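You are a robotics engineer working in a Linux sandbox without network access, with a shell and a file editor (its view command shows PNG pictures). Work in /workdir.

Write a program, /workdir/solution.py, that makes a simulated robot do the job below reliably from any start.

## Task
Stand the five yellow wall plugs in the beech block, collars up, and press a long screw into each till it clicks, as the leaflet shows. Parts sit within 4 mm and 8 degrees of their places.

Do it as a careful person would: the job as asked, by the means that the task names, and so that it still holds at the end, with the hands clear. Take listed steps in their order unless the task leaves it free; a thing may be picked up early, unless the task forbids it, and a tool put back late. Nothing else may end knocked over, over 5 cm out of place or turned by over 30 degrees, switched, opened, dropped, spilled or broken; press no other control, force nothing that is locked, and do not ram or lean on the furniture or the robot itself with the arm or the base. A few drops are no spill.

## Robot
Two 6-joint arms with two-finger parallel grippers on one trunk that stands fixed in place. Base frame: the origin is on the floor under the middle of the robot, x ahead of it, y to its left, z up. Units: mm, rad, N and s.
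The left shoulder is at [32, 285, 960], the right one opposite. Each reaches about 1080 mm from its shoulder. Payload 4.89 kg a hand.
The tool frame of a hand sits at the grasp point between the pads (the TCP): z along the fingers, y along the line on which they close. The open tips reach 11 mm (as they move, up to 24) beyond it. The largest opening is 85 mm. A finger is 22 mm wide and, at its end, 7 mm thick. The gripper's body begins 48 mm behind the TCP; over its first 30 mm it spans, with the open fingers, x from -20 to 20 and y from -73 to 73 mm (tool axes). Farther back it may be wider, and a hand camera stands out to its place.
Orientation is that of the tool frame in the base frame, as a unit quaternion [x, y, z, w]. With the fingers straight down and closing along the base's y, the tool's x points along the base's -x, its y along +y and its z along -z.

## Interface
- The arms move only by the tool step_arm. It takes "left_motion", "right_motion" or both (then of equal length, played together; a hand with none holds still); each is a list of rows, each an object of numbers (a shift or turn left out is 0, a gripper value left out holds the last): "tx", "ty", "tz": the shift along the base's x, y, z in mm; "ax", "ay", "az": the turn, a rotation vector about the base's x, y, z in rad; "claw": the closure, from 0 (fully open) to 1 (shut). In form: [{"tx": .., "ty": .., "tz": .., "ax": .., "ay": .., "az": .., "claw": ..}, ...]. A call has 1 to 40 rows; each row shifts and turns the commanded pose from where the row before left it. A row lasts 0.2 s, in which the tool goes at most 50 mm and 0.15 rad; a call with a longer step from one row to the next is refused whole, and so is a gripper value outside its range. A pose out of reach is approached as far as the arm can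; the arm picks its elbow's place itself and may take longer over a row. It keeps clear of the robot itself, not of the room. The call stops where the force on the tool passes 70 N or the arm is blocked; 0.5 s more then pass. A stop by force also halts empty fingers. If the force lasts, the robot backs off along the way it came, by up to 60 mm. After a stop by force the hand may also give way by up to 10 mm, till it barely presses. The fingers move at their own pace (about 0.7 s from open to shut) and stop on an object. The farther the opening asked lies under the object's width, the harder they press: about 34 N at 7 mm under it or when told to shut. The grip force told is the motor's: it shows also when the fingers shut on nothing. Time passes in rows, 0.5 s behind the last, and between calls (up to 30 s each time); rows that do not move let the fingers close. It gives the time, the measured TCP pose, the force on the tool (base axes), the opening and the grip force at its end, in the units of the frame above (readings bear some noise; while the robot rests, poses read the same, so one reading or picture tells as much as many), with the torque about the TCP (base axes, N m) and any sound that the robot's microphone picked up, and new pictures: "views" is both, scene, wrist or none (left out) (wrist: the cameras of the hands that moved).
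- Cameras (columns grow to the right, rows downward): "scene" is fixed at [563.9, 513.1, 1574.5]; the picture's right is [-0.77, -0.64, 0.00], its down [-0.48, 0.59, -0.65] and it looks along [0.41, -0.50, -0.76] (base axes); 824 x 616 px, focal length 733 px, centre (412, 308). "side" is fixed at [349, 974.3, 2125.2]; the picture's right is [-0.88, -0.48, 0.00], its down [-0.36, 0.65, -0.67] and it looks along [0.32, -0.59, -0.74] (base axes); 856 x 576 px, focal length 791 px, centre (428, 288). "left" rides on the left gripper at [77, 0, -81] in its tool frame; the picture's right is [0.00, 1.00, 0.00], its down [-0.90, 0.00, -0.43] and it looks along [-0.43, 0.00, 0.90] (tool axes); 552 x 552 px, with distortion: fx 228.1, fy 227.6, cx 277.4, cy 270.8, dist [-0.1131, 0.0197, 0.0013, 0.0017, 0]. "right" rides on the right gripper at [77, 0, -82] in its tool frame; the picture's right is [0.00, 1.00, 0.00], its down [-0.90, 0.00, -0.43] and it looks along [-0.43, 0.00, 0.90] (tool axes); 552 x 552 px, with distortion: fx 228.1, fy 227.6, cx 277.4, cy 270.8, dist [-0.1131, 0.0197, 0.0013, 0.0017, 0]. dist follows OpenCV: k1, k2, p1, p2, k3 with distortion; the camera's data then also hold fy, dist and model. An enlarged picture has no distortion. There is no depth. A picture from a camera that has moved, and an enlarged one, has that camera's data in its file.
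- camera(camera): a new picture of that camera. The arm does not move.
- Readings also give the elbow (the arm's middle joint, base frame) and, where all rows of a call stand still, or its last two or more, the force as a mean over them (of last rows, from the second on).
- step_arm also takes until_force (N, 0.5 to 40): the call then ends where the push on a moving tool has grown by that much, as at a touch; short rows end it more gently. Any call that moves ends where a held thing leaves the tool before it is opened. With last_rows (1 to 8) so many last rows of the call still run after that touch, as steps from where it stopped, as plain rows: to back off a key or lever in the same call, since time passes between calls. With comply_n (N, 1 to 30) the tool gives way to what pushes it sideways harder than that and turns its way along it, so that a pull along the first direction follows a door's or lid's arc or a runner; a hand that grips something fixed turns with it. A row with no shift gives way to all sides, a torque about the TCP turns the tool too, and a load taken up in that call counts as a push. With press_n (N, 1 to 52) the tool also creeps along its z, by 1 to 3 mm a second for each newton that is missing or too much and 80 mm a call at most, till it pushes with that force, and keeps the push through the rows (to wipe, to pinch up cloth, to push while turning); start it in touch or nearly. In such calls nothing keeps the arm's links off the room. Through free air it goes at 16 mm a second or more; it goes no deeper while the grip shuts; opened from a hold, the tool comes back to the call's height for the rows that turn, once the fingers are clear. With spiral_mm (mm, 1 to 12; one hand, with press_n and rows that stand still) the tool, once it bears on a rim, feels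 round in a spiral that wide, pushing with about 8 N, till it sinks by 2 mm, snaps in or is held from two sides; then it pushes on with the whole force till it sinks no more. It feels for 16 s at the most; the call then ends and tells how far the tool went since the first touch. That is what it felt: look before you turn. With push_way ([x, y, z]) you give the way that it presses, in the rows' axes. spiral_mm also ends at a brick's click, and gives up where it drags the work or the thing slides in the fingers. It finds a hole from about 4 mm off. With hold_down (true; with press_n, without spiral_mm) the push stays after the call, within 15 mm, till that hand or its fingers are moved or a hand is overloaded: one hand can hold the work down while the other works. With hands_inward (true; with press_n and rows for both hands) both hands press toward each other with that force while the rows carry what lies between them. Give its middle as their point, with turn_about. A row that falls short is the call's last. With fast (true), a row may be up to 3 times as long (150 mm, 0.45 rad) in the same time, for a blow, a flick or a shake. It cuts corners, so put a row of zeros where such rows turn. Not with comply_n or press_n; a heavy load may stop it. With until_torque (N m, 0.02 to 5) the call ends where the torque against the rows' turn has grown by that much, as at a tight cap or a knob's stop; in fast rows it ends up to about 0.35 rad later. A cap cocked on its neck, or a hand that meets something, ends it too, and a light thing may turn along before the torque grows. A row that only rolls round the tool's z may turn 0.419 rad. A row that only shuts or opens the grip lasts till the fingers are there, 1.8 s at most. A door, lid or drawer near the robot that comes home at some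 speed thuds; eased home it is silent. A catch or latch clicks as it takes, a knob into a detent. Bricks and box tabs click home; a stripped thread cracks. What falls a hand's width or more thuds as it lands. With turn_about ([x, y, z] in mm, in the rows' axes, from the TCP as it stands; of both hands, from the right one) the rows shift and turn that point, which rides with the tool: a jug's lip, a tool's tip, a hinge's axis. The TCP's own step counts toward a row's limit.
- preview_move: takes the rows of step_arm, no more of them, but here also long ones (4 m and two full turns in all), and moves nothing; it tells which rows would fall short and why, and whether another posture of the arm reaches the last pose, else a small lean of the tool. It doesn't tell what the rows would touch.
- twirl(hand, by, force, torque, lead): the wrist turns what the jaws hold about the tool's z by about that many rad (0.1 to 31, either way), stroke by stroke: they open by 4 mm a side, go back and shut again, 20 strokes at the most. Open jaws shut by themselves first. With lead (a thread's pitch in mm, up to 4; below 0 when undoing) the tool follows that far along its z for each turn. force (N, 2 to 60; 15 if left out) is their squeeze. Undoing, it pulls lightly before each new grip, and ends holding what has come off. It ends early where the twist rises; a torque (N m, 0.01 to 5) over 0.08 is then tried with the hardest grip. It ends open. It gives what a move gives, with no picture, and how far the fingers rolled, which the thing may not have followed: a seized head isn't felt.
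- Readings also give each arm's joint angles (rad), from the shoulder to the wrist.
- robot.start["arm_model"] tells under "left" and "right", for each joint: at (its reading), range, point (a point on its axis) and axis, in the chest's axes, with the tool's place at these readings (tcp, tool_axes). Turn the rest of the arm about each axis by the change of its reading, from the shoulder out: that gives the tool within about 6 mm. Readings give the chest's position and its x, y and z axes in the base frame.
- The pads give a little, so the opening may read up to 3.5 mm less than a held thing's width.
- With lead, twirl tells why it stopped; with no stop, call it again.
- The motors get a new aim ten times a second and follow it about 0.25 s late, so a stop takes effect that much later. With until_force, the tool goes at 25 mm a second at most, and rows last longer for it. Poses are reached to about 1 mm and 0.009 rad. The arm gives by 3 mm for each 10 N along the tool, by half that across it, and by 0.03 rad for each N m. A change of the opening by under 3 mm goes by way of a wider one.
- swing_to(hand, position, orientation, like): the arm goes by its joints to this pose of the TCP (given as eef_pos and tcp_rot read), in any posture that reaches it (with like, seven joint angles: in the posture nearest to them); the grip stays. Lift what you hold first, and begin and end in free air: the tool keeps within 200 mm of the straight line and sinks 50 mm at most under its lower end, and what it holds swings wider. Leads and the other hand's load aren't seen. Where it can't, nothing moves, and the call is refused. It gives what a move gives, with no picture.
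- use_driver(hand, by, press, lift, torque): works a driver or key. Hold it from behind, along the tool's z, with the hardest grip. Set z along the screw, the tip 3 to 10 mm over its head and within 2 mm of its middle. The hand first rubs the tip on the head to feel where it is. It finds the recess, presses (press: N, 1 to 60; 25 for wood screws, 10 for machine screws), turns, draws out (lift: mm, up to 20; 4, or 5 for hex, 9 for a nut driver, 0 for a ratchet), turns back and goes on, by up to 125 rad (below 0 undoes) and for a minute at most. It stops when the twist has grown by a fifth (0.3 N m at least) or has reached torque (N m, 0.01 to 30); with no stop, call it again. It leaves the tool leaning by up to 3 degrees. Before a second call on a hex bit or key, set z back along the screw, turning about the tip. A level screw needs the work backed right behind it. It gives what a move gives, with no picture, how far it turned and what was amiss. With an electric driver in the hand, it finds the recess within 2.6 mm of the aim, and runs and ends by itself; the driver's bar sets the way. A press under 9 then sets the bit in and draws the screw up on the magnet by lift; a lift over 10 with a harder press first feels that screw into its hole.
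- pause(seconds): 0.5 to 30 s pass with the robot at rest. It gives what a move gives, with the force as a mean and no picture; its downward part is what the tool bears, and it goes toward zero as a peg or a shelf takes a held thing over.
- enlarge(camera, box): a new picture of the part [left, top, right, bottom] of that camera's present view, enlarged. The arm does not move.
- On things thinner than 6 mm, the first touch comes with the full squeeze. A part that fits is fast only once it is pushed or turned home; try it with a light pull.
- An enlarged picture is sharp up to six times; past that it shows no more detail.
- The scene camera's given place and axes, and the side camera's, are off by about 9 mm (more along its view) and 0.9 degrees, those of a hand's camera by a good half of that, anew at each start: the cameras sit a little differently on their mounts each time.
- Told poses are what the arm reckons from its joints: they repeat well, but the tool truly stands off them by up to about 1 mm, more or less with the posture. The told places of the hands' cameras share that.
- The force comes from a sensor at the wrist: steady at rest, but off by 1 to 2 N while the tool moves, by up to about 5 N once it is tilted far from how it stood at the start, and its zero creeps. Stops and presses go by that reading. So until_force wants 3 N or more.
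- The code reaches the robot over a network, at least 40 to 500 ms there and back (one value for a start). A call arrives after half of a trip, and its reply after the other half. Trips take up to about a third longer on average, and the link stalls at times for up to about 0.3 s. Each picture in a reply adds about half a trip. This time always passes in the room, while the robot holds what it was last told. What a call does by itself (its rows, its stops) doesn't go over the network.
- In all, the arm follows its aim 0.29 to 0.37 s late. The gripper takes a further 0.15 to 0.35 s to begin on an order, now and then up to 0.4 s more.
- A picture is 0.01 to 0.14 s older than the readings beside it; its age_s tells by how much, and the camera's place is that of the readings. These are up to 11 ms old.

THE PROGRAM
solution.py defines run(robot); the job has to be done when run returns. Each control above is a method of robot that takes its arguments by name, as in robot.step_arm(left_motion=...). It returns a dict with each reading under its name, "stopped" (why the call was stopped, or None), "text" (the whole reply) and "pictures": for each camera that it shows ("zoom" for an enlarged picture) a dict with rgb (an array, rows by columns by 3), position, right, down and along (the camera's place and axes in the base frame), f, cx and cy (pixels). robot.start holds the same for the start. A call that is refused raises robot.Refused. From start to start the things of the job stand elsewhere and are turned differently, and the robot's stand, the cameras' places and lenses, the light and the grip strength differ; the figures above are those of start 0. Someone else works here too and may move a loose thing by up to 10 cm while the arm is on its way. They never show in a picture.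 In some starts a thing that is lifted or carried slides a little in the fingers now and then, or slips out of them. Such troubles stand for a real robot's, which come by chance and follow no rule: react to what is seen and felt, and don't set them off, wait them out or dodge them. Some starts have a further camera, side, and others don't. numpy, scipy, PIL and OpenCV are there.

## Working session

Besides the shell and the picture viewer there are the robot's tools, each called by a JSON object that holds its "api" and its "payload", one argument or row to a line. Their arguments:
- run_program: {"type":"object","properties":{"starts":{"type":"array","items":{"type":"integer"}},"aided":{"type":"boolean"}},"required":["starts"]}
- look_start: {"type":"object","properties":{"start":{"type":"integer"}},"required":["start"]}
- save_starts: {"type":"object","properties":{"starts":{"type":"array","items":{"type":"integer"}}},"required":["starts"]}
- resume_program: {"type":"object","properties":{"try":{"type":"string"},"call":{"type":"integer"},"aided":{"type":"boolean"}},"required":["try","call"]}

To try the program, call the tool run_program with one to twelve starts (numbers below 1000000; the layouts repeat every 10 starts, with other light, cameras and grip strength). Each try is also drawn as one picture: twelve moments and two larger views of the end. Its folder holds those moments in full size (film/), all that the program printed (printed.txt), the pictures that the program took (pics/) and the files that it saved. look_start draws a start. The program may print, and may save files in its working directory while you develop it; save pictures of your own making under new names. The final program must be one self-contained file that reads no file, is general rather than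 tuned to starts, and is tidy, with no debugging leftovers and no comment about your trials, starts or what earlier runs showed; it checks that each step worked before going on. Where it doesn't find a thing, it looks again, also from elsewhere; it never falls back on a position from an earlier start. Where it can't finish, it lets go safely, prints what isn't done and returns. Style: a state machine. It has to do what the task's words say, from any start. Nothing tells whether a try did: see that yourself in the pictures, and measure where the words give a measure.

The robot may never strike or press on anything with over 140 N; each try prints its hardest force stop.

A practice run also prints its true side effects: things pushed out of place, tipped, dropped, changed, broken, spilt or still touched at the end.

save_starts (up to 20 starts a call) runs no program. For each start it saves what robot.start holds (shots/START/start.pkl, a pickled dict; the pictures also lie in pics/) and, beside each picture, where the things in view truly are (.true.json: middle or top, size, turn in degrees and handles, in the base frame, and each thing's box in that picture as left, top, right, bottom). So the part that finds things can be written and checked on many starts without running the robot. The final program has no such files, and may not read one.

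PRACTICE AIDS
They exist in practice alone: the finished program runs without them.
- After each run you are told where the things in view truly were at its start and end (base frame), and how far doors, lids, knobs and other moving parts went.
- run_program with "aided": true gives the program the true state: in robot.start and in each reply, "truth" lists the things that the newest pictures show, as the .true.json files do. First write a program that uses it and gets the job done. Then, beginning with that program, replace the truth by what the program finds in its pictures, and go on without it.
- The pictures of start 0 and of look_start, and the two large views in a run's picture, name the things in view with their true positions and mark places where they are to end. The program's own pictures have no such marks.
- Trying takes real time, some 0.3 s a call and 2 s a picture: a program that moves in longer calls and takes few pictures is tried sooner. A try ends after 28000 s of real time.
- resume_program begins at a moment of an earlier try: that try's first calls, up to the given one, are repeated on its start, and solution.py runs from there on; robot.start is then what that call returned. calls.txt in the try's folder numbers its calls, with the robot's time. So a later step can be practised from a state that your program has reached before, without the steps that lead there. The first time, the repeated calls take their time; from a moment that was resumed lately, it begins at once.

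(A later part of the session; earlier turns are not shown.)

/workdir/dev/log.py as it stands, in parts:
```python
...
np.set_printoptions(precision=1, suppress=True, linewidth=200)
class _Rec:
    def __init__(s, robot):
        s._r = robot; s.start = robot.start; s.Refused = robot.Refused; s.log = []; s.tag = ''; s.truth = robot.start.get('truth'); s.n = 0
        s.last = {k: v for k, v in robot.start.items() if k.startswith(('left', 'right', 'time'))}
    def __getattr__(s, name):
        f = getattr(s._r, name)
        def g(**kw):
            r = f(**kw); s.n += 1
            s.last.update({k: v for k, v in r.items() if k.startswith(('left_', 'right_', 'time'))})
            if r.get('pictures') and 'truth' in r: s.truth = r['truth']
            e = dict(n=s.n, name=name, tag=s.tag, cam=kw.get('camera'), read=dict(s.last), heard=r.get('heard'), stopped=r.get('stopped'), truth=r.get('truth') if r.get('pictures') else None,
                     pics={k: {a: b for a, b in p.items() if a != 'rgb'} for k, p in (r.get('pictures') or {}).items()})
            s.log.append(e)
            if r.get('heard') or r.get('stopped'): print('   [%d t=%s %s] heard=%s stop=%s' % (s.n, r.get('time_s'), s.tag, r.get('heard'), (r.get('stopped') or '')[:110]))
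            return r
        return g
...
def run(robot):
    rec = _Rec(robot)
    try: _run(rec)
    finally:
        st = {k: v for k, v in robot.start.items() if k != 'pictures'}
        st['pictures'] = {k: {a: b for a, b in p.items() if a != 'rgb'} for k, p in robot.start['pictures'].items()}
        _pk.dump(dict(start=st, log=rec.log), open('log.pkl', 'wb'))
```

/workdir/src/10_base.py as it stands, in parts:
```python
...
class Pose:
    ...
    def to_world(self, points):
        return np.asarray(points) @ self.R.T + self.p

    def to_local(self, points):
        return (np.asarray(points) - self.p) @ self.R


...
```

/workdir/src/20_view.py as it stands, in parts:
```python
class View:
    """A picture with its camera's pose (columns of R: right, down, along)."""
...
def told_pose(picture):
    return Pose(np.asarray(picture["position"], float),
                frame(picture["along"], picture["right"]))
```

{"api": "run_program", "payload": {
  "starts": [4],
  "aided": true
}}

```text
start 4: the program ran to its end; ended at 336 s after 218 calls; force stops 0; side effects: none; picture: runs/006_start4/film.png
truly, at the start (base frame, mm): beech plug block middle [890.0, 67.0, 769.0], turned 151.0 degrees; yellow wall plug middle [869.0, 310.0, 759.0], turned -1.0 degrees; yellow wall plug middle [907.0, 310.0, 759.0], turned -1.0 degrees; yellow wall plug middle [945.0, 310.0, 759.0], turned -1.0 degrees; yellow wall plug middle [983.0, 310.0, 759.0], turned -1.0 degrees; yellow wall plug middle [1021.0, 310.0, 759.0], turned -1.0 degrees; long frame screw middle [849.0, -137.0, 793.0], turned -75.0 degrees; long frame screw middle [858.0, -175.0, 793.0], turned -52.0 degrees; long frame screw middle [870.0, -212.0, 793.0], turned -29.0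 degrees; long frame screw middle [881.0, -251.0, 793.0], turned -6.0 degrees; long frame screw middle [889.0, -290.0, 793.0], turned 17.0 degrees; brown screw stand middle [870.0, -213.0, 758.0], turned -75.0 degrees; blue shorts middle [982.0, -459.0, 772.0], its own corners (two of the hem, then the upper outer ends) [[946.0, -498.0, 741.0], [1062.0, -472.0, 741.0], [1016.0, -424.0, 744.0], [984.0, -401.0, 741.0]], the middle of its top edge [1011.0, -355.0, 760.0], 23% lying open
truly, at the end (base frame, mm): beech plug block middle [890.0, 67.0, 769.0], turned 151.0 degrees; yellow wall plug middle [978.0, 19.0, 796.0], turned 0.0 degrees; yellow wall plug middle [934.0, 43.0, 796.0], turned 14.0 degrees; yellow wall plug middle [890.0, 67.0, 796.0], turned -20.0 degrees; yellow wall plug middle [846.0, 91.0, 796.0], turned -42.0 degrees; yellow wall plug middle [802.0, 115.0, 796.0], turned -28.0 degrees; long frame screw middle [802.0, 115.0, 854.0], turned -69.0 degrees; long frame screw middle [846.0, 91.0, 854.0], turned -41.0 degrees; long frame screw middle [890.0, 67.0, 854.0], turned -29.0 degrees; long frame screw middle [934.0, 43.0, 854.0], turned -5.0 degrees; long frame screw middle [978.0, 19.0, 854.0], turned 28.0 degrees

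  inhand lifted w 9.9 43.1 d [-2.3 -1.1 -0.2] (90, -4.0) SLID
  plan gap 4.7 az 0.0
  inhand hover w 9.9 43.3 d [-1.9 -1.5 -0.4] (0, -27.0) 
  inhand low w 9.9 43.9 d [-2.1 -1.6 -1.1] (0, -27.0) SLID
   [112 t=178.7 plug_low] heard=None stop=stopped in row 7 (left hand): the force on the tool changed by as much as was asked; the commanded pose now li
  F [1.1 1.6 3.8] [ 1.  -0.  20.8]
  done [802.0, 115.0, 796.0] 0 [802.5 115.5 798. ]
screw 0 [ 889. -290.  793.]
  plan gap 8.6 az 0.2
  inhand lifted w 6.8 43.0 d [0.2 0.4 0.2] (2, 19.0) 
  plan gap 34.5 az 0.0
  inhand hover w 6.8 43.4 d [ 0.4  0.3 -0.6] (2, 27.0) 
  inhand low w 6.8 43.2 d [-0.2  0.9 -0.7] (2, 27.0) 
  F [-1.7  2.   3.7] [-0.3 -0.4 19.3]
   [136 t=217.3 screw_low] heard=snap stop=
  F [-2.8  1.5 16.4] [-1.  -0.4  0.5]
  done [978.0, 19.0, 854.0] 1 [977.5  18.5 836. ]
screw 1 [ 881. -251.  793.]
  plan gap 9.1 az 0.2
  inhand lifted w 6.5 43.5 d [-0.6  0.3 -0.3] (0, -6.0) 
  plan gap 20.9 az -0.1
  inhand hover w 6.5 42.9 d [-0.6  0.3 -2.4] (1, -5.0) 
  inhand low w 6.5 42.9 d [-0.2  0.  -3.3] (0, -5.0) SLID
  F [-1.9  2.3  5.4] [ 0.3 -0.4 19.9]
   [155 t=243.9 screw_low] heard=snap stop=
  F [-2.3  1.6 20.5] [ 0.3 -0.3  2. ]
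  done [934.0, 43.0, 854.0] 1 [933.7  42.8 836. ]
screw 2 [ 870. -212.  793.]
  plan gap 7.3 az 0.2
  inhand lifted w 6.5 43.2 d [ 0.7 -0.1 -0.6] (1, -29.0) 
  plan gap 20.4 az -0.1
  inhand hover w 6.5 42.8 d [ 0.1  0.5 -1.1] (1, -29.0) 
  inhand low w 6.5 42.8 d [ 0.7  0.1 -0.2] (1, -29.0) 
  F [-1.9  2.1  2.8] [-0.3 -0.3 18.6]
   [174 t=270.1 screw_low] heard=snap stop=
  F [-1.9  1.9 15. ] [-0.1 -0.2 -0.4]
  done [891.0, 67.0, 854.0] 1 [890.  67. 836.]
screw 3 [ 858. -175.  793.]
  plan gap 8.2 az 0.0
  inhand lifted w 6.8 42.7 d [1.1 0.7 0. ] (1, -52.0) 
  plan gap 19.8 az -0.1
  inhand hover w 6.8 42.9 d [ 1.8  0.8 -0.5] (0, -41.0) 
  inhand low w 6.8 42.8 d [ 1.8  0.9 -0.8] (1, -41.0) 
  F [-1.9  1.8  3.9] [ 0.   0.1 19.2]
   [193 t=296.1 screw_low] heard=snap stop=
  F [-4.4  0.4 18.4] [-0.5 -0.2  0.6]
  done [847.0, 91.0, 854.0] 0 [846.3  91.2 836. ]
screw 4 [ 849. -137.  793.]
  plan gap 41.5 az 0.0
  inhand lifted w 6.8 43.0 d [-0.5 -0.1  0.1] (0, -74.0) 
  plan gap 20.5 az -0.2
  inhand hover w 6.8 43.5 d [-0.6 -0.  -0.2] (0, -69.0) 
  inhand low w 6.8 42.3 d [ 0.2 -0.3 -0.2] (0, -69.0) 
  F [-2.1  2.2  4.3] [-0.4  0.  18.9]
   [212 t=323.9 screw_low] heard=snap stop=
  F [-1.8  1.9 16.4] [-1.  -0.1  0.1]
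  done [802.0, 115.0, 854.0] 1 [802.5 115.5 836. ]
```

```bash
cd /workdir; head -48 runs/006_start4/printed.txt | cut -c1-130; ls runs/006_start4; ls runs/006_start4/pics | head -12; du -sh runs/006_start4; df -h . | tail -1
```

```text
plug 0 [869. 310. 759.] phi 0.0 depth 7
  inhand gripped w 9.9 44.0 d [-1.  0.  0.] (91, 9.0) 
  inhand lifted w 9.9 43.8 d [-1.3 -0.1  0.6] (91, 11.0) 
  plan gap 5.4 az 0.2
  inhand hover w 9.9 43.8 d [-1.3 -1.2 -1.3] (1, -1.0) 
  inhand low w 9.9 43.9 d [-1.1 -0.7 -1.1] (1, -1.0) 
  F [3.9 2.1 5. ] [1.5 0.7 0.6]
  done [978.0, 19.0, 796.0] 0 [977.5  18.5 798. ]
plug 1 [907. 310. 759.] phi 0.0 depth 7
  inhand gripped w 9.9 43.9 d [0. 0. 0.] (90, 0.0) 
  inhand lifted w 9.9 43.4 d [0.3 0.2 0.1] (90, 0.0) 
  plan gap 5.4 az 0.2
  inhand hover w 9.9 43.8 d [-1.1 -0.4 -0.9] (1, 13.0) 
  inhand low w 9.9 44.2 d [-1.3  0.1 -1. ] (0, 12.0) 
  F [2.2 3.6 4.4] [1.6 0.3 0.2]
  done [934.0, 43.0, 796.0] 0 [933.7  42.8 798. ]
plug 2 [945. 310. 759.] phi 4.0 depth 6.41291568395907
  inhand gripped w 9.9 44.2 d [0. 0. 1.] (89, -179.0) 
  inhand lifted w 9.9 43.8 d [-0.2 -0.2  1.5] (89, -178.0) 
  plan gap 5.4 az 0.2
  inhand hover w 9.9 43.6 d [-2.1  0.1 -0.6] (1, -23.0) 
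  inhand low w 9.9 43.6 d [-1.4  0.7 -1.6] (1, -23.0) 
  F [-0.5  2.   4. ] [ 0.5  0.5 -0.1]
  done [890.0, 67.0, 796.0] 0 [890.  67. 798.]
plug 3 [983. 310. 759.] phi 12.000000000000002 depth 4.3895227465250235
  inhand gripped w 9.9 43.5 d [-2.  0.  0.] (90, 180.0) 
  inhand lifted w 9.9 44.1 d [-2.1 -0.9  0.3] (90, 179.0) 
  plan gap 5.4 az 0.0
  inhand hover w 9.9 44.1 d [-2.3 -0.6 -1.6] (0, -56.0) SLID
  inhand low w 9.9 43.5 d [-1.1 -1.1 -0.7] (0, -55.0) 
  F [3.7 1.4 5.6] [0.7 0.2 0.1]
  done [847.0, 91.0, 796.0] 0 [846.3  91.2 798. ]
plug 4 [1021.  310.  759.] phi 20.0 depth 3.3619864147799268
  inhand gripped w 9.9 43.7 d [-2. -1.  0.] (90, -1.0) 
  inhand lifted w 9.9 43.1 d [-2.3 -1.1 -0.2] (90, -4.0) SLID
  plan gap 4.7 az 0.0
  inhand hover w 9.9 43.3 d [-1.9 -1.5 -0.4] (0, -27.0) 
  inhand low w 9.9 43.9 d [-2.1 -1.6 -1.1] (0, -27.0) SLID
   [112 t=178.7 plug_low] heard=None stop=stopped in row 7 (left hand): the force on the tool changed by as much as was asked; the
  F [1.1 1.6 3.8] [ 1.  -0.  20.8]
  done [802.0, 115.0, 796.0] 0 [802.5 115.5 798. ]
screw 0 [ 889. -290.  793.]
  plan gap 8.6 az 0.2
  inhand lifted w 6.8 43.0 d [0.2 0.4 0.2] (2, 19.0) 
  plan gap 34.5 az 0.0
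  inhand hover w 6.8 43.4 d [ 0.4  0.3 -0.6] (2, 27.0) 
  inhand low w 6.8 43.2 d [-0.2  0.9 -0.7] (2, 27.0) 
  F [-1.7  2.   3.7] [-0.3 -0.4 19.3]
calls.txt
film
film.png
log.pkl
pics
printed.txt
solution.py
000_left.json
000_left.png
000_right.json
000_right.png
000_scene.json
000_scene.png
000_side.json
000_side.png
004_zoom.json
004_zoom.png
006_zoom.json
006_zoom.png
40M	runs/006_start4
/dev/vda        252G  1.6G   80G   2% /
```

```bash
cd /workdir
python3 - <<'E'
s=open('/workdir/dev/log.py').read()
s=s.replace("class _Rec:","import builtins as _bi\n_out = []\ndef print(*a): _out.append(' '.join(str(x) for x in a))\nclass _Rec:")
s=s.replace("    finally:\n","    finally:\n        open('out.txt', 'w').write('\\n'.join(_out) + '\\n')\n")
open('/workdir/dev/log.py','w').write(s)
E
cat src/10_base.py src/20_view.py src/30_hand.py dev/aided1.py dev/log.py > solution.py
```

```text
(no output)
```

{"api": "run_program", "payload": {
  "starts": [1,2,3,5,6,7,8,9,10,13],
  "aided": true
}}

```text
start 1: the program ran to its end; ended at 394 s after 218 calls; force stops 0; side effects: none; picture: runs/007_start1/film.png
truly, at the start (base frame, mm): beech plug block middle [815.0, 102.0, 769.0], turned -145.0 degrees; yellow wall plug middle [869.0, 360.0, 759.0], turned -1.0 degrees; yellow wall plug middle [907.0, 360.0, 759.0], turned -1.0 degrees; yellow wall plug middle [945.0, 360.0, 759.0], turned -1.0 degrees; yellow wall plug middle [983.0, 360.0, 759.0], turned -1.0 degrees; yellow wall plug middle [1021.0, 360.0, 759.0], turned -1.0 degrees; long frame screw middle [894.0, -98.0, 793.0], turned -97.0 degrees; long frame screw middle [888.0, -136.0, 793.0], turned -74.0 degrees; long frame screw middle [885.0, -175.0, 793.0], turned -51.0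 degrees; long frame screw middle [880.0, -215.0, 793.0], turned -28.0 degrees; long frame screw middle [873.0, -255.0, 793.0], turned -5.0 degrees
truly, at the end (base frame, mm): beech plug block middle [815.0, 102.0, 769.0], turned -145.0 degrees; yellow wall plug middle [896.0, 160.0, 796.0], turned -10.0 degrees; yellow wall plug middle [855.0, 131.0, 796.0], turned -1.0 degrees; yellow wall plug middle [814.0, 102.0, 796.0], turned -4.0 degrees; yellow wall plug middle [774.0, 73.0, 796.0], turned -8.0 degrees; yellow wall plug middle [733.0, 44.0, 796.0], turned -29.0 degrees; long frame screw middle [732.0, 44.0, 854.0], turned -82.0 degrees; long frame screw middle [774.0, 73.0, 854.0], turned -133.0 degrees; long frame screw middle [814.0, 102.0, 854.0], turned -101.0 degrees; long frame screw middle [855.0, 131.0, 854.0], turned -87.0 degrees; long frame screw middle [896.0, 160.0, 854.0], turned -60.0 degrees

start 2: the program ran to its end; ended at 362 s after 222 calls; force stops 0; side effects: none; picture: runs/007_start2/film.png
truly, at the start (base frame, mm): beech plug block middle [843.0, 137.0, 769.0], turned -5.0 degrees; yellow wall plug middle [868.0, 365.0, 759.0], turned 6.0 degrees; yellow wall plug middle [906.0, 370.0, 759.0], turned 6.0 degrees; yellow wall plug middle [943.0, 374.0, 759.0], turned 6.0 degrees; yellow wall plug middle [981.0, 379.0, 759.0], turned 6.0 degrees; yellow wall plug middle [1019.0, 384.0, 759.0], turned 6.0 degrees; long frame screw middle [907.0, -89.0, 793.0], turned -100.0 degrees; long frame screw middle [900.0, -127.0, 793.0], turned -77.0 degrees; long frame screw middle [895.0, -166.0, 793.0], turned -54.0 degrees; long frame screw middle [888.0, -205.0, 793.0], turned -31.0 degrees; long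 frame screw middle [879.0, -245.0, 793.0], turned -8.0 degrees; brown screw stand middle [894.0, -167.0, 758.0], turned -100.0 degrees; blue shorts middle [982.0, -409.0, 772.0], its own corners (two of the hem, then the upper outer ends) [[946.0, -448.0, 741.0], [1062.0, -422.0, 741.0], [1016.0, -374.0, 744.0], [984.0, -351.0, 741.0]], the middle of its top edge [1011.0, -305.0, 760.0], 23% lying open; grey plug tray middle [944.0, 374.0, 749.0], turned -83.0 degrees
truly, at the end (base frame, mm): beech plug block middle [843.0, 137.0, 769.0], turned -5.0 degrees; yellow wall plug middle [1056.0, 107.0, 746.0], turned 65.0 degrees; yellow wall plug middle [892.0, 133.0, 796.0], turned -14.0 degrees; yellow wall plug middle [843.0, 137.0, 796.0], turned -62.0 degrees; yellow wall plug middle [793.0, 142.0, 796.0], turned -23.0 degrees; yellow wall plug middle [743.0, 147.0, 796.0], turned -11.0 degrees; long frame screw middle [743.0, 147.0, 854.0], turned -79.0 degrees; long frame screw middle [793.0, 142.0, 854.0], turned -132.0 degrees; long frame screw middle [843.0, 137.0, 854.0], turned -108.0 degrees; long frame screw middle [892.0, 133.0, 854.0], turned -79.0 degrees; long frame screw middle [939.0, 127.0, 802.0], turned -25.0 degrees

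start 3: the program ran to its end; ended at 356 s after 220 calls; force stops 0; side effects: none; picture: runs/007_start3/film.png
truly, at the start (base frame, mm): beech plug block middle [770.0, -3.0, 769.0], turned 92.0 degrees; yellow wall plug middle [868.0, 314.0, 759.0], turned 0.0 degrees; yellow wall plug middle [906.0, 314.0, 759.0], turned 0.0 degrees; yellow wall plug middle [944.0, 315.0, 759.0], turned 0.0 degrees; yellow wall plug middle [982.0, 316.0, 759.0], turned 0.0 degrees; yellow wall plug middle [1020.0, 316.0, 759.0], turned 0.0 degrees; long frame screw middle [924.0, -132.0, 793.0], turned -96.0 degrees; long frame screw middle [920.0, -170.0, 793.0], turned -73.0 degrees; long frame screw middle [918.0, -209.0, 793.0], turned -50.0 degrees; long frame screw middle [914.0, -249.0, 793.0], turned -27.0 degrees; long frame screw middle [908.0, -289.0, 793.0], turned -4.0 degrees; grey plug tray middle [944.0, 315.0, 749.0], turned -89.0 degrees
truly, at the end (base frame, mm): beech plug block middle [770.0, -3.0, 769.0], turned 92.0 degrees; yellow wall plug middle [773.0, -102.0, 796.0], turned -19.0 degrees; yellow wall plug middle [772.0, -52.0, 796.0], turned -18.0 degrees; yellow wall plug middle [770.0, -3.0, 796.0], turned -13.0 degrees; yellow wall plug middle [768.0, 47.0, 796.0], turned -31.0 degrees; yellow wall plug middle [767.0, 98.0, 796.0], turned -29.0 degrees; long frame screw middle [773.0, -102.0, 854.0], turned -108.0 degrees; long frame screw middle [772.0, -53.0, 854.0], turned -117.0 degrees; long frame screw middle [770.0, -3.0, 854.0], turned -10.0 degrees; long frame screw middle [768.0, 47.0, 854.0], turned 15.0 degrees; long frame screw middle [766.0, 98.0, 854.0], turned 24.0 degrees

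start 5: the program ran to its end; ended at 404 s after 214 calls; force stops 0; side effects: frame screw on the floor; picture: runs/007_start5/film.png
truly, at the start (base frame, mm): beech plug block middle [858.0, 62.0, 769.0], turned 163.0 degrees; yellow wall plug middle [879.0, 293.0, 759.0], turned -2.0 degrees; yellow wall plug middle [917.0, 292.0, 759.0], turned -2.0 degrees; yellow wall plug middle [955.0, 292.0, 759.0], turned -2.0 degrees; yellow wall plug middle [993.0, 291.0, 759.0], turned -2.0 degrees; yellow wall plug middle [1031.0, 291.0, 759.0], turned -2.0 degrees; long frame screw middle [917.0, -179.0, 793.0], turned -86.0 degrees; long frame screw middle [919.0, -218.0, 793.0], turned -63.0 degrees; long frame screw middle [924.0, -257.0, 793.0], turned -40.0 degrees; long frame screw middle [927.0, -297.0, 793.0], turned -17.0 degrees; long frame screw middle [928.0, -337.0, 793.0], turned 6.0 degrees
truly, at the end (base frame, mm): beech plug block middle [858.0, 62.0, 769.0], turned 163.0 degrees; yellow wall plug middle [953.0, 32.0, 796.0], turned -30.0 degrees; yellow wall plug middle [906.0, 47.0, 796.0], turned 18.0 degrees; yellow wall plug middle [858.0, 61.0, 796.0], turned -28.0 degrees; yellow wall plug middle [810.0, 76.0, 796.0], turned -27.0 degrees; yellow wall plug middle [762.0, 92.0, 796.0], turned -27.0 degrees; long frame screw middle [762.0, 92.0, 854.0], turned -66.0 degrees; long frame screw middle [883.0, -621.0, 6.0], turned 10.0 degrees; long frame screw middle [857.0, 61.0, 854.0], turned -19.0 degrees; long frame screw middle [906.0, 47.0, 854.0], turned 5.0 degrees; long frame screw middle [953.0, 32.0, 854.0], turned 30.0 degrees

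start 6: the program ran to its end; ended at 391 s after 218 calls; force stops 0; side effects: none; picture: runs/007_start6/film.png
truly, at the start (base frame, mm): beech plug block middle [839.0, 93.0, 769.0], turned -47.0 degrees; yellow wall plug middle [867.0, 363.0, 759.0], turned -5.0 degrees; yellow wall plug middle [905.0, 360.0, 759.0], turned -5.0 degrees; yellow wall plug middle [942.0, 358.0, 759.0], turned -5.0 degrees; yellow wall plug middle [980.0, 355.0, 759.0], turned -5.0 degrees; yellow wall plug middle [1018.0, 353.0, 759.0], turned -5.0 degrees; long frame screw middle [907.0, -79.0, 793.0], turned -99.0 degrees; long frame screw middle [900.0, -117.0, 793.0], turned -76.0 degrees; long frame screw middle [896.0, -156.0, 793.0], turned -53.0 degrees; long frame screw middle [890.0, -196.0, 793.0], turned -30.0 degrees; long frame screw middle [881.0, -235.0, 793.0], turned -7.0 degrees; brown screw stand middle [895.0, -157.0, 758.0], turned -99.0 degrees
truly, at the end (base frame, mm): beech plug block middle [839.0, 93.0, 769.0], turned -47.0 degrees; yellow wall plug middle [908.0, 20.0, 796.0], turned 1.0 degrees; yellow wall plug middle [873.0, 56.0, 796.0], turned -6.0 degrees; yellow wall plug middle [839.0, 93.0, 796.0], turned -5.0 degrees; yellow wall plug middle [806.0, 129.0, 796.0], turned -1.0 degrees; yellow wall plug middle [772.0, 166.0, 796.0], turned -25.0 degrees; long frame screw middle [771.0, 166.0, 854.0], turned -113.0 degrees; long frame screw middle [806.0, 129.0, 854.0], turned -157.0 degrees; long frame screw middle [839.0, 92.0, 854.0], turned -134.0 degrees; long frame screw middle [873.0, 56.0, 854.0], turned -109.0 degrees; long frame screw middle [907.0, 19.0, 854.0], turned -54.0 degrees

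start 7: the program ran to its end; ended at 444 s after 220 calls; force stops 0; side effects: none; picture: runs/007_start7/film.png
truly, at the start (base frame, mm): beech plug block middle [807.0, -38.0, 769.0], turned 168.0 degrees; yellow wall plug middle [877.0, 272.0, 759.0], turned -1.0 degrees; yellow wall plug middle [915.0, 272.0, 759.0], turned -1.0 degrees; yellow wall plug middle [953.0, 272.0, 759.0], turned -1.0 degrees; yellow wall plug middle [991.0, 272.0, 759.0], turned -1.0 degrees; yellow wall plug middle [1029.0, 271.0, 759.0], turned -1.0 degrees; long frame screw middle [906.0, -189.0, 793.0], turned -96.0 degrees; long frame screw middle [902.0, -227.0, 793.0], turned -73.0 degrees; long frame screw middle [900.0, -266.0, 793.0], turned -50.0 degrees; long frame screw middle [896.0, -306.0, 793.0], turned -27.0 degrees; long frame screw middle [890.0, -346.0, 793.0], turned -4.0 degrees; brown screw stand middle [899.0, -267.0, 758.0], turned -96.0 degrees; blue shorts middle [982.0, -509.0, 772.0], its own corners (two of the hem, then the upper outer ends) [[946.0, -548.0, 741.0], [1062.0, -522.0, 741.0], [1016.0, -474.0, 744.0], [984.0, -451.0, 741.0]], the middle of its top edge [1011.0, -405.0, 760.0], 23% lying open
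truly, at the end (base frame, mm): beech plug block middle [807.0, -38.0, 769.0], turned 168.0 degrees; yellow wall plug middle [906.0, -58.0, 796.0], turned -33.0 degrees; yellow wall plug middle [857.0, -48.0, 796.0], turned -22.0 degrees; yellow wall plug middle [807.0, -38.0, 796.0], turned -27.0 degrees; yellow wall plug middle [759.0, -28.0, 796.0], turned -27.0 degrees; yellow wall plug middle [710.0, -18.0, 796.0], turned -57.0 degrees; long frame screw middle [709.0, -18.0, 854.0], turned -81.0 degrees; long frame screw middle [758.0, -28.0, 854.0], turned -126.0 degrees; long frame screw middle [807.0, -38.0, 854.0], turned -32.0 degrees; long frame screw middle [857.0, -48.0, 854.0], turned -9.0 degrees; long frame screw middle [906.0, -58.0, 854.0], turned 12.0 degrees

start 8: the program ran to its end; ended at 378 s after 218 calls; force stops 0; side effects: none; picture: runs/007_start8/film.png
truly, at the start (base frame, mm): beech plug block middle [863.0, 61.0, 769.0], turned 176.0 degrees; yellow wall plug middle [866.0, 285.0, 759.0], turned 2.0 degrees; yellow wall plug middle [904.0, 287.0, 759.0], turned 2.0 degrees; yellow wall plug middle [942.0, 289.0, 759.0], turned 2.0 degrees; yellow wall plug middle [980.0, 291.0, 759.0], turned 2.0 degrees; yellow wall plug middle [1018.0, 293.0, 759.0], turned 2.0 degrees; long frame screw middle [907.0, -177.0, 793.0], turned -83.0 degrees; long frame screw middle [911.0, -216.0, 793.0], turned -60.0 degrees; long frame screw middle [917.0, -254.0, 793.0], turned -37.0 degrees; long frame screw middle [922.0, -294.0, 793.0], turned -14.0 degrees; long frame screw middle [925.0, -334.0, 793.0], turned 9.0 degrees; brown screw stand middle [917.0, -255.0, 758.0], turned -83.0 degrees
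truly, at the end (base frame, mm): beech plug block middle [863.0, 61.0, 769.0], turned 176.0 degrees; yellow wall plug middle [963.0, 55.0, 796.0], turned -17.0 degrees; yellow wall plug middle [912.0, 58.0, 796.0], turned -18.0 degrees; yellow wall plug middle [863.0, 61.0, 796.0], turned -18.0 degrees; yellow wall plug middle [813.0, 64.0, 796.0], turned -26.0 degrees; yellow wall plug middle [763.0, 67.0, 796.0], turned -16.0 degrees; long frame screw middle [762.0, 66.0, 854.0], turned -63.0 degrees; long frame screw middle [812.0, 64.0, 854.0], turned -49.0 degrees; long frame screw middle [863.0, 61.0, 854.0], turned -21.0 degrees; long frame screw middle [912.0, 58.0, 854.0], turned 2.0 degrees; long frame screw middle [962.0, 55.0, 854.0], turned 27.0 degrees

start 9: the program ran to its end; ended at 342 s after 220 calls; force stops 0; side effects: none; picture: runs/007_start9/film.png
truly, at the start (base frame, mm): beech plug block middle [890.0, 81.0, 769.0], turned -6.0 degrees; yellow wall plug middle [869.0, 310.0, 759.0], turned -1.0 degrees; yellow wall plug middle [907.0, 310.0, 759.0], turned -1.0 degrees; yellow wall plug middle [945.0, 310.0, 759.0], turned -1.0 degrees; yellow wall plug middle [983.0, 310.0, 759.0], turned -1.0 degrees; yellow wall plug middle [1021.0, 310.0, 759.0], turned -1.0 degrees; long frame screw middle [846.0, -135.0, 793.0], turned -91.0 degrees; long frame screw middle [844.0, -174.0, 793.0], turned -68.0 degrees; long frame screw middle [846.0, -213.0, 793.0], turned -45.0 degrees; long frame screw middle [845.0, -253.0, 793.0], turned -22.0 degrees; long frame screw middle [843.0, -293.0, 793.0], turned 1.0 degrees; brown screw stand middle [845.0, -214.0, 758.0], turned -91.0 degrees
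truly, at the end (base frame, mm): beech plug block middle [890.0, 81.0, 769.0], turned -6.0 degrees; yellow wall plug middle [990.0, 70.0, 796.0], turned -19.0 degrees; yellow wall plug middle [940.0, 76.0, 796.0], turned -27.0 degrees; yellow wall plug middle [891.0, 82.0, 796.0], turned -20.0 degrees; yellow wall plug middle [841.0, 87.0, 796.0], turned -39.0 degrees; yellow wall plug middle [791.0, 93.0, 796.0], turned -34.0 degrees; long frame screw middle [791.0, 93.0, 854.0], turned -75.0 degrees; long frame screw middle [840.0, 87.0, 854.0], turned -116.0 degrees; long frame screw middle [891.0, 82.0, 854.0], turned -21.0 degrees; long frame screw middle [940.0, 76.0, 854.0], turned 2.0 degrees; long frame screw middle [990.0, 70.0, 854.0], turned 22.0 degrees

start 10: the program ran to its end; ended at 354 s after 218 calls; force stops 0; side effects: none; picture: runs/007_start10/film.png
truly, at the start (base frame, mm): beech plug block middle [803.0, 31.0, 769.0], turned 140.0 degrees; yellow wall plug middle [870.0, 268.0, 759.0], turned -4.0 degrees; yellow wall plug middle [908.0, 266.0, 759.0], turned -4.0 degrees; yellow wall plug middle [946.0, 264.0, 759.0], turned -4.0 degrees; yellow wall plug middle [984.0, 263.0, 759.0], turned -4.0 degrees; yellow wall plug middle [1022.0, 261.0, 759.0], turned -4.0 degrees; long frame screw middle [929.0, -187.0, 793.0], turned -97.0 degrees; long frame screw middle [924.0, -225.0, 793.0], turned -74.0 degrees; long frame screw middle [921.0, -264.0, 793.0], turned -51.0 degrees; long frame screw middle [916.0, -304.0, 793.0], turned -28.0 degrees; long frame screw middle [910.0, -344.0, 793.0], turned -5.0 degrees; brown screw stand middle [920.0, -265.0, 758.0], turned -97.0 degrees
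truly, at the end (base frame, mm): beech plug block middle [803.0, 31.0, 769.0], turned 140.0 degrees; yellow wall plug middle [880.0, -33.0, 796.0], turned 3.0 degrees; yellow wall plug middle [841.0, -2.0, 796.0], turned -22.0 degrees; yellow wall plug middle [803.0, 31.0, 796.0], turned -9.0 degrees; yellow wall plug middle [765.0, 63.0, 796.0], turned -30.0 degrees; yellow wall plug middle [726.0, 95.0, 796.0], turned -68.0 degrees; long frame screw middle [726.0, 95.0, 854.0], turned -103.0 degrees; long frame screw middle [765.0, 62.0, 854.0], turned -144.0 degrees; long frame screw middle [803.0, 31.0, 854.0], turned -52.0 degrees; long frame screw middle [841.0, -2.0, 854.0], turned -24.0 degrees; long frame screw middle [880.0, -33.0, 854.0], turned 15.0 degrees

start 13: the program ran to its end; ended at 395 s after 218 calls; force stops 0; side effects: none; picture: runs/007_start13/film.png
truly, at the start (base frame, mm): beech plug block middle [770.0, -3.0, 769.0], turned 92.0 degrees; yellow wall plug middle [868.0, 314.0, 759.0], turned 0.0 degrees; yellow wall plug middle [906.0, 314.0, 759.0], turned 0.0 degrees; yellow wall plug middle [944.0, 315.0, 759.0], turned 0.0 degrees; yellow wall plug middle [982.0, 316.0, 759.0], turned 0.0 degrees; yellow wall plug middle [1020.0, 316.0, 759.0], turned 0.0 degrees; long frame screw middle [924.0, -132.0, 793.0], turned -96.0 degrees; long frame screw middle [920.0, -170.0, 793.0], turned -73.0 degrees; long frame screw middle [918.0, -209.0, 793.0], turned -50.0 degrees; long frame screw middle [914.0, -249.0, 793.0], turned -27.0 degrees; long frame screw middle [908.0, -289.0, 793.0], turned -4.0 degrees; grey plug tray middle [944.0, 315.0, 749.0], turned -89.0 degrees; brown screw stand middle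 [917.0, -210.0, 758.0], turned -96.0 degrees
truly, at the end (base frame, mm): beech plug block middle [770.0, -3.0, 769.0], turned 92.0 degrees; yellow wall plug middle [774.0, -102.0, 796.0], turned -18.0 degrees; yellow wall plug middle [772.0, -53.0, 796.0], turned -17.0 degrees; yellow wall plug middle [770.0, -3.0, 796.0], turned -11.0 degrees; yellow wall plug middle [768.0, 48.0, 796.0], turned -72.0 degrees; yellow wall plug middle [767.0, 97.0, 796.0], turned -11.0 degrees; long frame screw middle [773.0, -102.0, 854.0], turned -102.0 degrees; long frame screw middle [772.0, -53.0, 854.0], turned -114.0 degrees; long frame screw middle [770.0, -3.0, 854.0], turned -10.0 degrees; long frame screw middle [768.0, 48.0, 854.0], turned 13.0 degrees; long frame screw middle [767.0, 97.0, 854.0], turned 22.0 degrees
```

```bash
cd /workdir; for s in 1 3 6 7 8 9 10 13; do echo "== $s $(grep -m1 inhand runs/007_start$s/out.txt | cut -c1-30)"; grep -E 'MOVED|LOST|SLID|stop=st' runs/007_start$s/out.txt | cut -c1-110 | head -8; done; echo; echo == 2; head -12 runs/007_start2/out.txt | cut -c1-150;  echo == 5; grep -A16 '^screw 3' runs/007_start5/out.txt | cut -c1-150; grep -E 'MOVED|LOST|SLID' runs/007_start[25]/out.txt | cut -c1-130
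```

```text
== 1   inhand gripped w 10.1 26.8 d
== 3   inhand gripped w 9.9 34.8 d 
SCREW MOVED {'name': 'long frame screw', 'centre': [924.0, -132.0, 793.0], 'size': [15.0, 15.0, 93.0], 'yaw': 
== 6   inhand gripped w 9.9 22.9 d 
== 7   inhand gripped w 9.9 34.6 d 
SCREW MOVED {'name': 'long frame screw', 'centre': [906.0, -189.0, 793.0], 'size': [15.0, 15.0, 93.0], 'yaw': 
== 8   inhand gripped w 9.9 42.3 d 
   [78 t=142.9 plug_low] heard=None stop=stopped in row 7 (left hand): the force on the tool changed by as muc
  inhand lifted w 6.4 41.0 d [ 1.   0.7 -5.3] (0, -69.0) SLID
  inhand hover w 6.4 40.4 d [ 0.9  0.8 -5.3] (0, -49.0) SLID
  inhand low w 6.4 41.0 d [ 0.8  1.3 -5.1] (0, -50.0) SLID
== 9   inhand gripped w 10.1 43.1 d
SCREW MOVED {'name': 'long frame screw', 'centre': [846.0, -135.0, 793.0], 'size': [15.0, 15.0, 93.0], 'yaw': 
== 10   inhand gripped w 10.0 21.9 d
  inhand low w 10.0 21.7 d [-1.2 -0.  -2.6] (0, -7.0) SLID
  inhand hover w 10.0 21.9 d [-2.8  0.6 -2.4] (1, -9.0) SLID
  inhand low w 10.0 21.8 d [-2.8  0.5 -2.5] (1, -9.0) SLID
   [61 t=107.1 plug_low] heard=None stop=stopped in row 5 (left hand): the force on the tool changed by as muc
  inhand hover w 10.0 22.0 d [-1.6 -1.4 -1.8] (1, -15.0) SLID
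  inhand low w 10.0 21.8 d [-1.5 -1.  -2.7] (1, -15.0) SLID
   [78 t=133.8 plug_low] heard=None stop=stopped in row 9 (left hand): the force on the tool changed by as muc
   [95 t=161.6 plug_low] heard=None stop=stopped in row 12 (left hand): the force on the tool changed by as mu
== 13   inhand gripped w 10.1 25.9 d

== 2
plug 0 [868. 365. 759.] phi 0.0 depth 7
  inhand gripped w 9.9 40.9 d [0. 0. 1.] (90, 10.0) 
  inhand lifted w 9.9 40.3 d [-0.   0.1  1.1] (90, 10.0) 
  plan gap 5.4 az -0.3
  inhand hover w 9.9 40.5 d [-2.7  1.2 -0.3] (4, -24.0) SLID
  inhand low w 9.9 40.6 d [-2.   1.3 -0.4] (3, -24.0) 
   [44 t=78.4 plug_low] heard=None stop=stopped in row 6 (left hand): the force on the tool changed by as much as was asked; the commanded pose now li
  F [ 1.7 -1.1  4. ] [ 0.1  0.  26.1]
   [45 t=79.9 plug_low] heard=thud stop=
  done [1056.0, 107.0, 746.0] 89 [942.6 128.3 798. ]
plug 1 [906. 370. 759.] phi 0.0 depth 7
  inhand gripped w 9.6 41.0 d [0. 0. 1.] (89, -4.0) 
== 5
screw 3 [ 919. -218.  793.]
  plan gap 8.8 az -0.1
  inhand lifted w 6.8 31.1 d [ 1.6 -0.7 -0.7] (0, -63.0) 
  plan gap 22.3 az 0.0
   [187 t=358.1 screw_hover] heard=thud stop=stopped in row 11 (right hand): the held thing left the tool; the commanded pose is now the measured one
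  inhand hover w 0.0 25.5 d [  35.4    7.  -104.5] (0, -19.0) SLID
LOST
[{'name': 'long frame screw', 'centre': [917.0, -176.0, 793.0], 'size': [15.0, 15.0, 93.0], 'yaw': -85.0, 'tilt': 2, 'foot_top_z': [746.0, 839.0]}, {'
screw 4 [ 917. -179.  793.]
  plan gap 41.5 az 0.0
SCREW MOVED {'name': 'long frame screw', 'centre': [917.0, -179.0, 793.0], 'size': [15.0, 15.0, 93.0], 'yaw': -86.0, 'tilt': 2, 'foot_top_z': [746.0, 
screw 4 [ 917. -176.  793.]
  plan gap 41.5 az 0.0
  inhand lifted w 6.8 31.0 d [ 0.4 -0.7 -0.8] (0, -86.0) 
  plan gap 21.8 az 0.0
  inhand hover w 6.8 31.0 d [ 0.4 -0.4 -0.6] (0, -66.0) 
  inhand low w 6.8 31.0 d [ 0.5 -0.6 -0.3] (0, -66.0) 
runs/007_start2/out.txt:  inhand hover w 9.9 40.5 d [-2.7  1.2 -0.3] (4, -24.0) SLID
runs/007_start2/out.txt:  inhand hover w 9.9 40.8 d [-2.7  0.1 -0.5] (2, -54.0) SLID
runs/007_start2/out.txt:  inhand low w 9.9 41.1 d [-2.6  0.8 -0.3] (2, -53.0) SLID
runs/007_start2/out.txt:SCREW MOVED {'name': 'long frame screw', 'centre': [900.0, -127.0, 793.0], 'size': [15.0, 15.0, 93.0], 'ya
runs/007_start2/out.txt:SCREW MOVED {'name': 'long frame screw', 'centre': [907.0, -89.0, 793.0], 'size': [15.0, 15.0, 93.0], 'yaw
runs/007_start5/out.txt:  inhand hover w 0.0 25.5 d [  35.4    7.  -104.5] (0, -19.0) SLID
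runs/007_start5/out.txt:LOST
runs/007_start5/out.txt:SCREW MOVED {'name': 'long frame screw', 'centre': [917.0, -179.0, 793.0], 'size': [15.0, 15.0, 93.0], 'ya
```

```bash
cd /workdir; cat > dev/tr.py <<'E'
import pickle,sys,numpy as np
d=pickle.load(open(sys.argv[1]+'/log.pkl','rb')); nm=sys.argv[2]; a,b=int(sys.argv[3]),int(sys.argv[4]); h=sys.argv[5] if len(sys.argv)>5 else 'right'
for e in d['log']:
    if a<=e['n']<=b:
        r=e['read']; s='%d %s %s t%.1f p%s w%s F%s'%(e['n'],e['tag'],e['name'][:4],r['time_s'],r[h+'_eef_pos'],r[h+'_grip_width'],r[h+'_wrist_force'])
        if e['truth']: s='%d %s '%(e['n'],e['tag'])+' '.join('%d,%d,%d/%d'%(*t['centre'],t.get('tilt',0)) for t in e['truth'] if any(k in t['name'] for k in nm.split(',')))
        print(s,e['heard'] or '')
E
python3 dev/tr.py runs/007_start5 screw 118 204 | grep -E 'screw_(pre|near) [0-9]|^18[0-9]'; echo; python3 dev/tr.py runs/007_start3 screw 118 204 | grep -E 'screw_(pre|lifted) [0-9]'
```

```text
122 screw_pre 917,-179,793/2 919,-218,793/1 924,-257,793/1 927,-297,793/1 928,-337,793/2 923,-258,758/0 
124 screw_near 917,-179,793/2 919,-218,793/1 924,-257,793/1 927,-297,793/1 928,-337,793/2 923,-258,758/0 
141 screw_pre 917,-179,793/2 919,-218,793/1 924,-257,793/1 927,-297,793/1 953,31,854/1 923,-258,758/0 
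143 screw_near 917,-179,793/2 919,-218,793/1 924,-257,793/1 927,-297,793/1 953,31,854/1 923,-258,758/0 
160 screw_pre 917,-179,793/2 919,-218,793/1 924,-257,793/1 906,46,854/1 953,32,854/1 923,-258,758/0 
162 screw_near 917,-179,793/2 919,-218,793/1 924,-257,793/1 906,46,854/1 953,32,854/1 923,-258,758/0 
179 screw_pre 917,-176,793/2 920,-217,792/0 858,62,854/0 906,47,854/0 953,32,854/1 924,-257,758/0 
180 screw_pre step t344.8 p[878.8, -216.4, 837.5] w20.2 F[0.2, -0.3, 1.6] 
181 screw_near 917,-176,793/2 920,-217,792/0 858,62,854/0 906,47,854/0 953,32,854/1 924,-257,758/0 
182 screw_near step t347.9 p[907.1, -218.3, 817.1] w20.2 F[0.4, -1.0, 1.4] 
183 screw_near step t349.6 p[907.1, -218.2, 817.1] w6.8 F[0.5, -0.6, 1.3] 
184 screw_near step t351.9 p[907.3, -217.5, 854.1] w6.8 F[0.0, -1.1, 0.6] 
185 screw_near step t354.4 p[907.5, -217.5, 991.8] w6.8 F[0.5, -1.0, 0.6] 
186 screw_lifted 917,-176,793/2 921,-218,967/0 858,62,854/0 906,47,854/0 953,32,854/1 924,-257,758/0 
187 screw_hover step t358.1 p[811.6, 50.1, 982.5] w0.0 F[-0.2, -1.8, 1.3] thud
188 screw_hover 917,-176,793/2 660,-290,52/31 858,62,854/0 906,47,854/0 953,32,854/1 924,-257,758/0 
189 screw_held 917,-176,793/2 870,-624,6/87 858,62,854/0 906,47,854/0 953,32,854/1 924,-257,758/0 
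192 screw_pre 917,-176,793/2 883,-621,6/87 858,62,854/0 906,47,854/0 953,32,854/1 924,-257,758/0 
194 screw_pre 917,-176,793/2 883,-621,6/87 858,62,854/0 906,47,854/0 953,32,854/1 924,-257,758/0 
196 screw_near 917,-176,793/2 883,-621,6/87 858,62,854/0 906,47,854/0 953,32,854/1 924,-257,758/0 

122 screw_pre 924,-132,793/2 920,-170,793/1 918,-209,793/1 914,-249,793/1 908,-289,793/2 917,-210,758/0 
129 screw_lifted 924,-132,793/2 920,-170,793/1 918,-209,793/1 914,-249,793/1 908,-288,968/1 917,-210,758/0 
141 screw_pre 924,-132,793/2 920,-170,793/1 918,-209,793/1 914,-249,793/1 766,97,854/1 917,-210,758/0 
148 screw_lifted 925,-130,792/0 920,-169,793/1 918,-209,793/1 915,-249,968/1 766,97,854/1 917,-210,758/0 
160 screw_pre 925,-130,792/0 920,-169,793/1 918,-209,793/1 769,47,854/0 766,98,854/1 917,-210,758/0 
167 screw_lifted 925,-129,792/0 920,-169,793/1 918,-209,967/1 769,47,854/0 766,98,854/1 917,-209,758/0 
179 screw_pre 925,-129,792/0 920,-169,793/1 770,-2,854/0 768,47,854/0 766,98,854/0 917,-209,758/0 
186 screw_lifted 925,-129,792/0 920,-169,968/0 770,-2,854/0 768,47,854/0 766,98,854/0 917,-209,758/0 
198 screw_pre 925,-129,792/0 772,-53,854/1 770,-2,854/0 768,47,854/0 766,98,854/0 917,-209,758/0 
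200 screw_pre 925,-129,792/0 772,-53,854/1 770,-2,854/0 768,47,854/0 766,98,854/0 917,-209,758/0 
```

```bash
cd /workdir
cat > dev/ds.py <<'E'
import pickle,glob,os,sys,numpy as np,cv2
from PIL import Image
src=''.join(open(f).read() for f in sorted(glob.glob('/workdir/src/*.py')))
exec(compile(src,'src','exec'),globals())
np.set_printoptions(precision=2,suppress=True,linewidth=200)
RUNS=['/workdir/runs/006_start4']+sorted(glob.glob('/workdir/runs/007_*'),key=lambda s:int(s.split('start')[1]))
class Run:
    def __init__(s,path):
        s.path=path; d=pickle.load(open(path+'/log.pkl','rb')); s.start=d['start']; s.log=d['log']
        z=sorted(glob.glob(path+'/pics/*_zoom.png'),key=lambda f:int(os.path.basename(f).split('_')[0])); s.shots=[e for e in s.log if 'zoom' in e['pics']]
        for e,f in zip(s.shots,z[len(z)-len(s.shots):]): e['file']=f
        s.name=path.split('start')[1]; s.mount={}
        for h in('left','right'):
            t=s.tool({'read':s.start},h); c=told_pose(s.start['pictures'][h]); s.mount[h]=Pose(t.to_local(c.p),t.R.T@c.R)
        s.told=dict(s.mount)
        if os.path.exists(path+'/mount.pkl'): s.mount={h:Pose(*v) for h,v in pickle.load(open(path+'/mount.pkl','rb')).items()}
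    def tool(s,e,h): return Pose(np.array(e['read'][h+'_eef_pos'],float),Rotation.from_quat(e['read'][h+'_tcp_rot']).as_matrix())
    def view(s,e):
        h=e['cam']; t=s.tool(e,h); m=s.mount[h]
        return View(dict(e['pics']['zoom'],rgb=np.array(Image.open(e['file']).convert('RGB'))),Pose(t.to_world(m.p),t.R@m.R),t)
    def get(s,*tags,cam=None): return [e for e in s.shots if e['tag'] in tags and cam in(None,e['cam'])]
def true(e,name): return [t for t in e['truth'] if name in t['name']]
def mont(ims,out,c,w=None):
    ims=[np.dstack([i]*3) if i.ndim==2 else i for i in ims]
    if w: ims=[cv2.resize(i,(w,int(i.shape[0]*w/i.shape[1])),interpolation=cv2.INTER_AREA) for i in ims]
    h=max(i.shape[0] for i in ims); w=max(i.shape[1] for i in ims)
    W=np.zeros((h*((len(ims)+c-1)//c),w*c,3),np.uint8)
    for k,i in enumerate(ims): W[(k//c)*h:(k//c)*h+i.shape[0],(k%c)*w:(k%c)*w+i.shape[1]]=np.clip(i,0,255)
    Image.fromarray(W).save('/workdir/pics/'+out)
E
cat > dev/v1.py <<'E'
from ds import *
ims=[]
for p,k in ((RUNS[1],0),(RUNS[4],2),(RUNS[9],4)):
    r=Run(p)
    es=[r.get('survey')[0],r.get('survey')[2],r.get('calib')[k],r.get('plug_pre')[k],r.get('plug_hover')[k],r.get('plug_held')[k],r.get('plug_low')[k],r.get('plugs_top')[0],r.get('screw_pre')[k],r.get('screw_hover')[k],r.get('screw_held')[k],r.get('final')[0]]
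    ims+=[r.view(e).rgb for e in es]
mont(ims,'a.png',6,276)
E
cd dev; python3 v1.py
```

```text
(no output)
```

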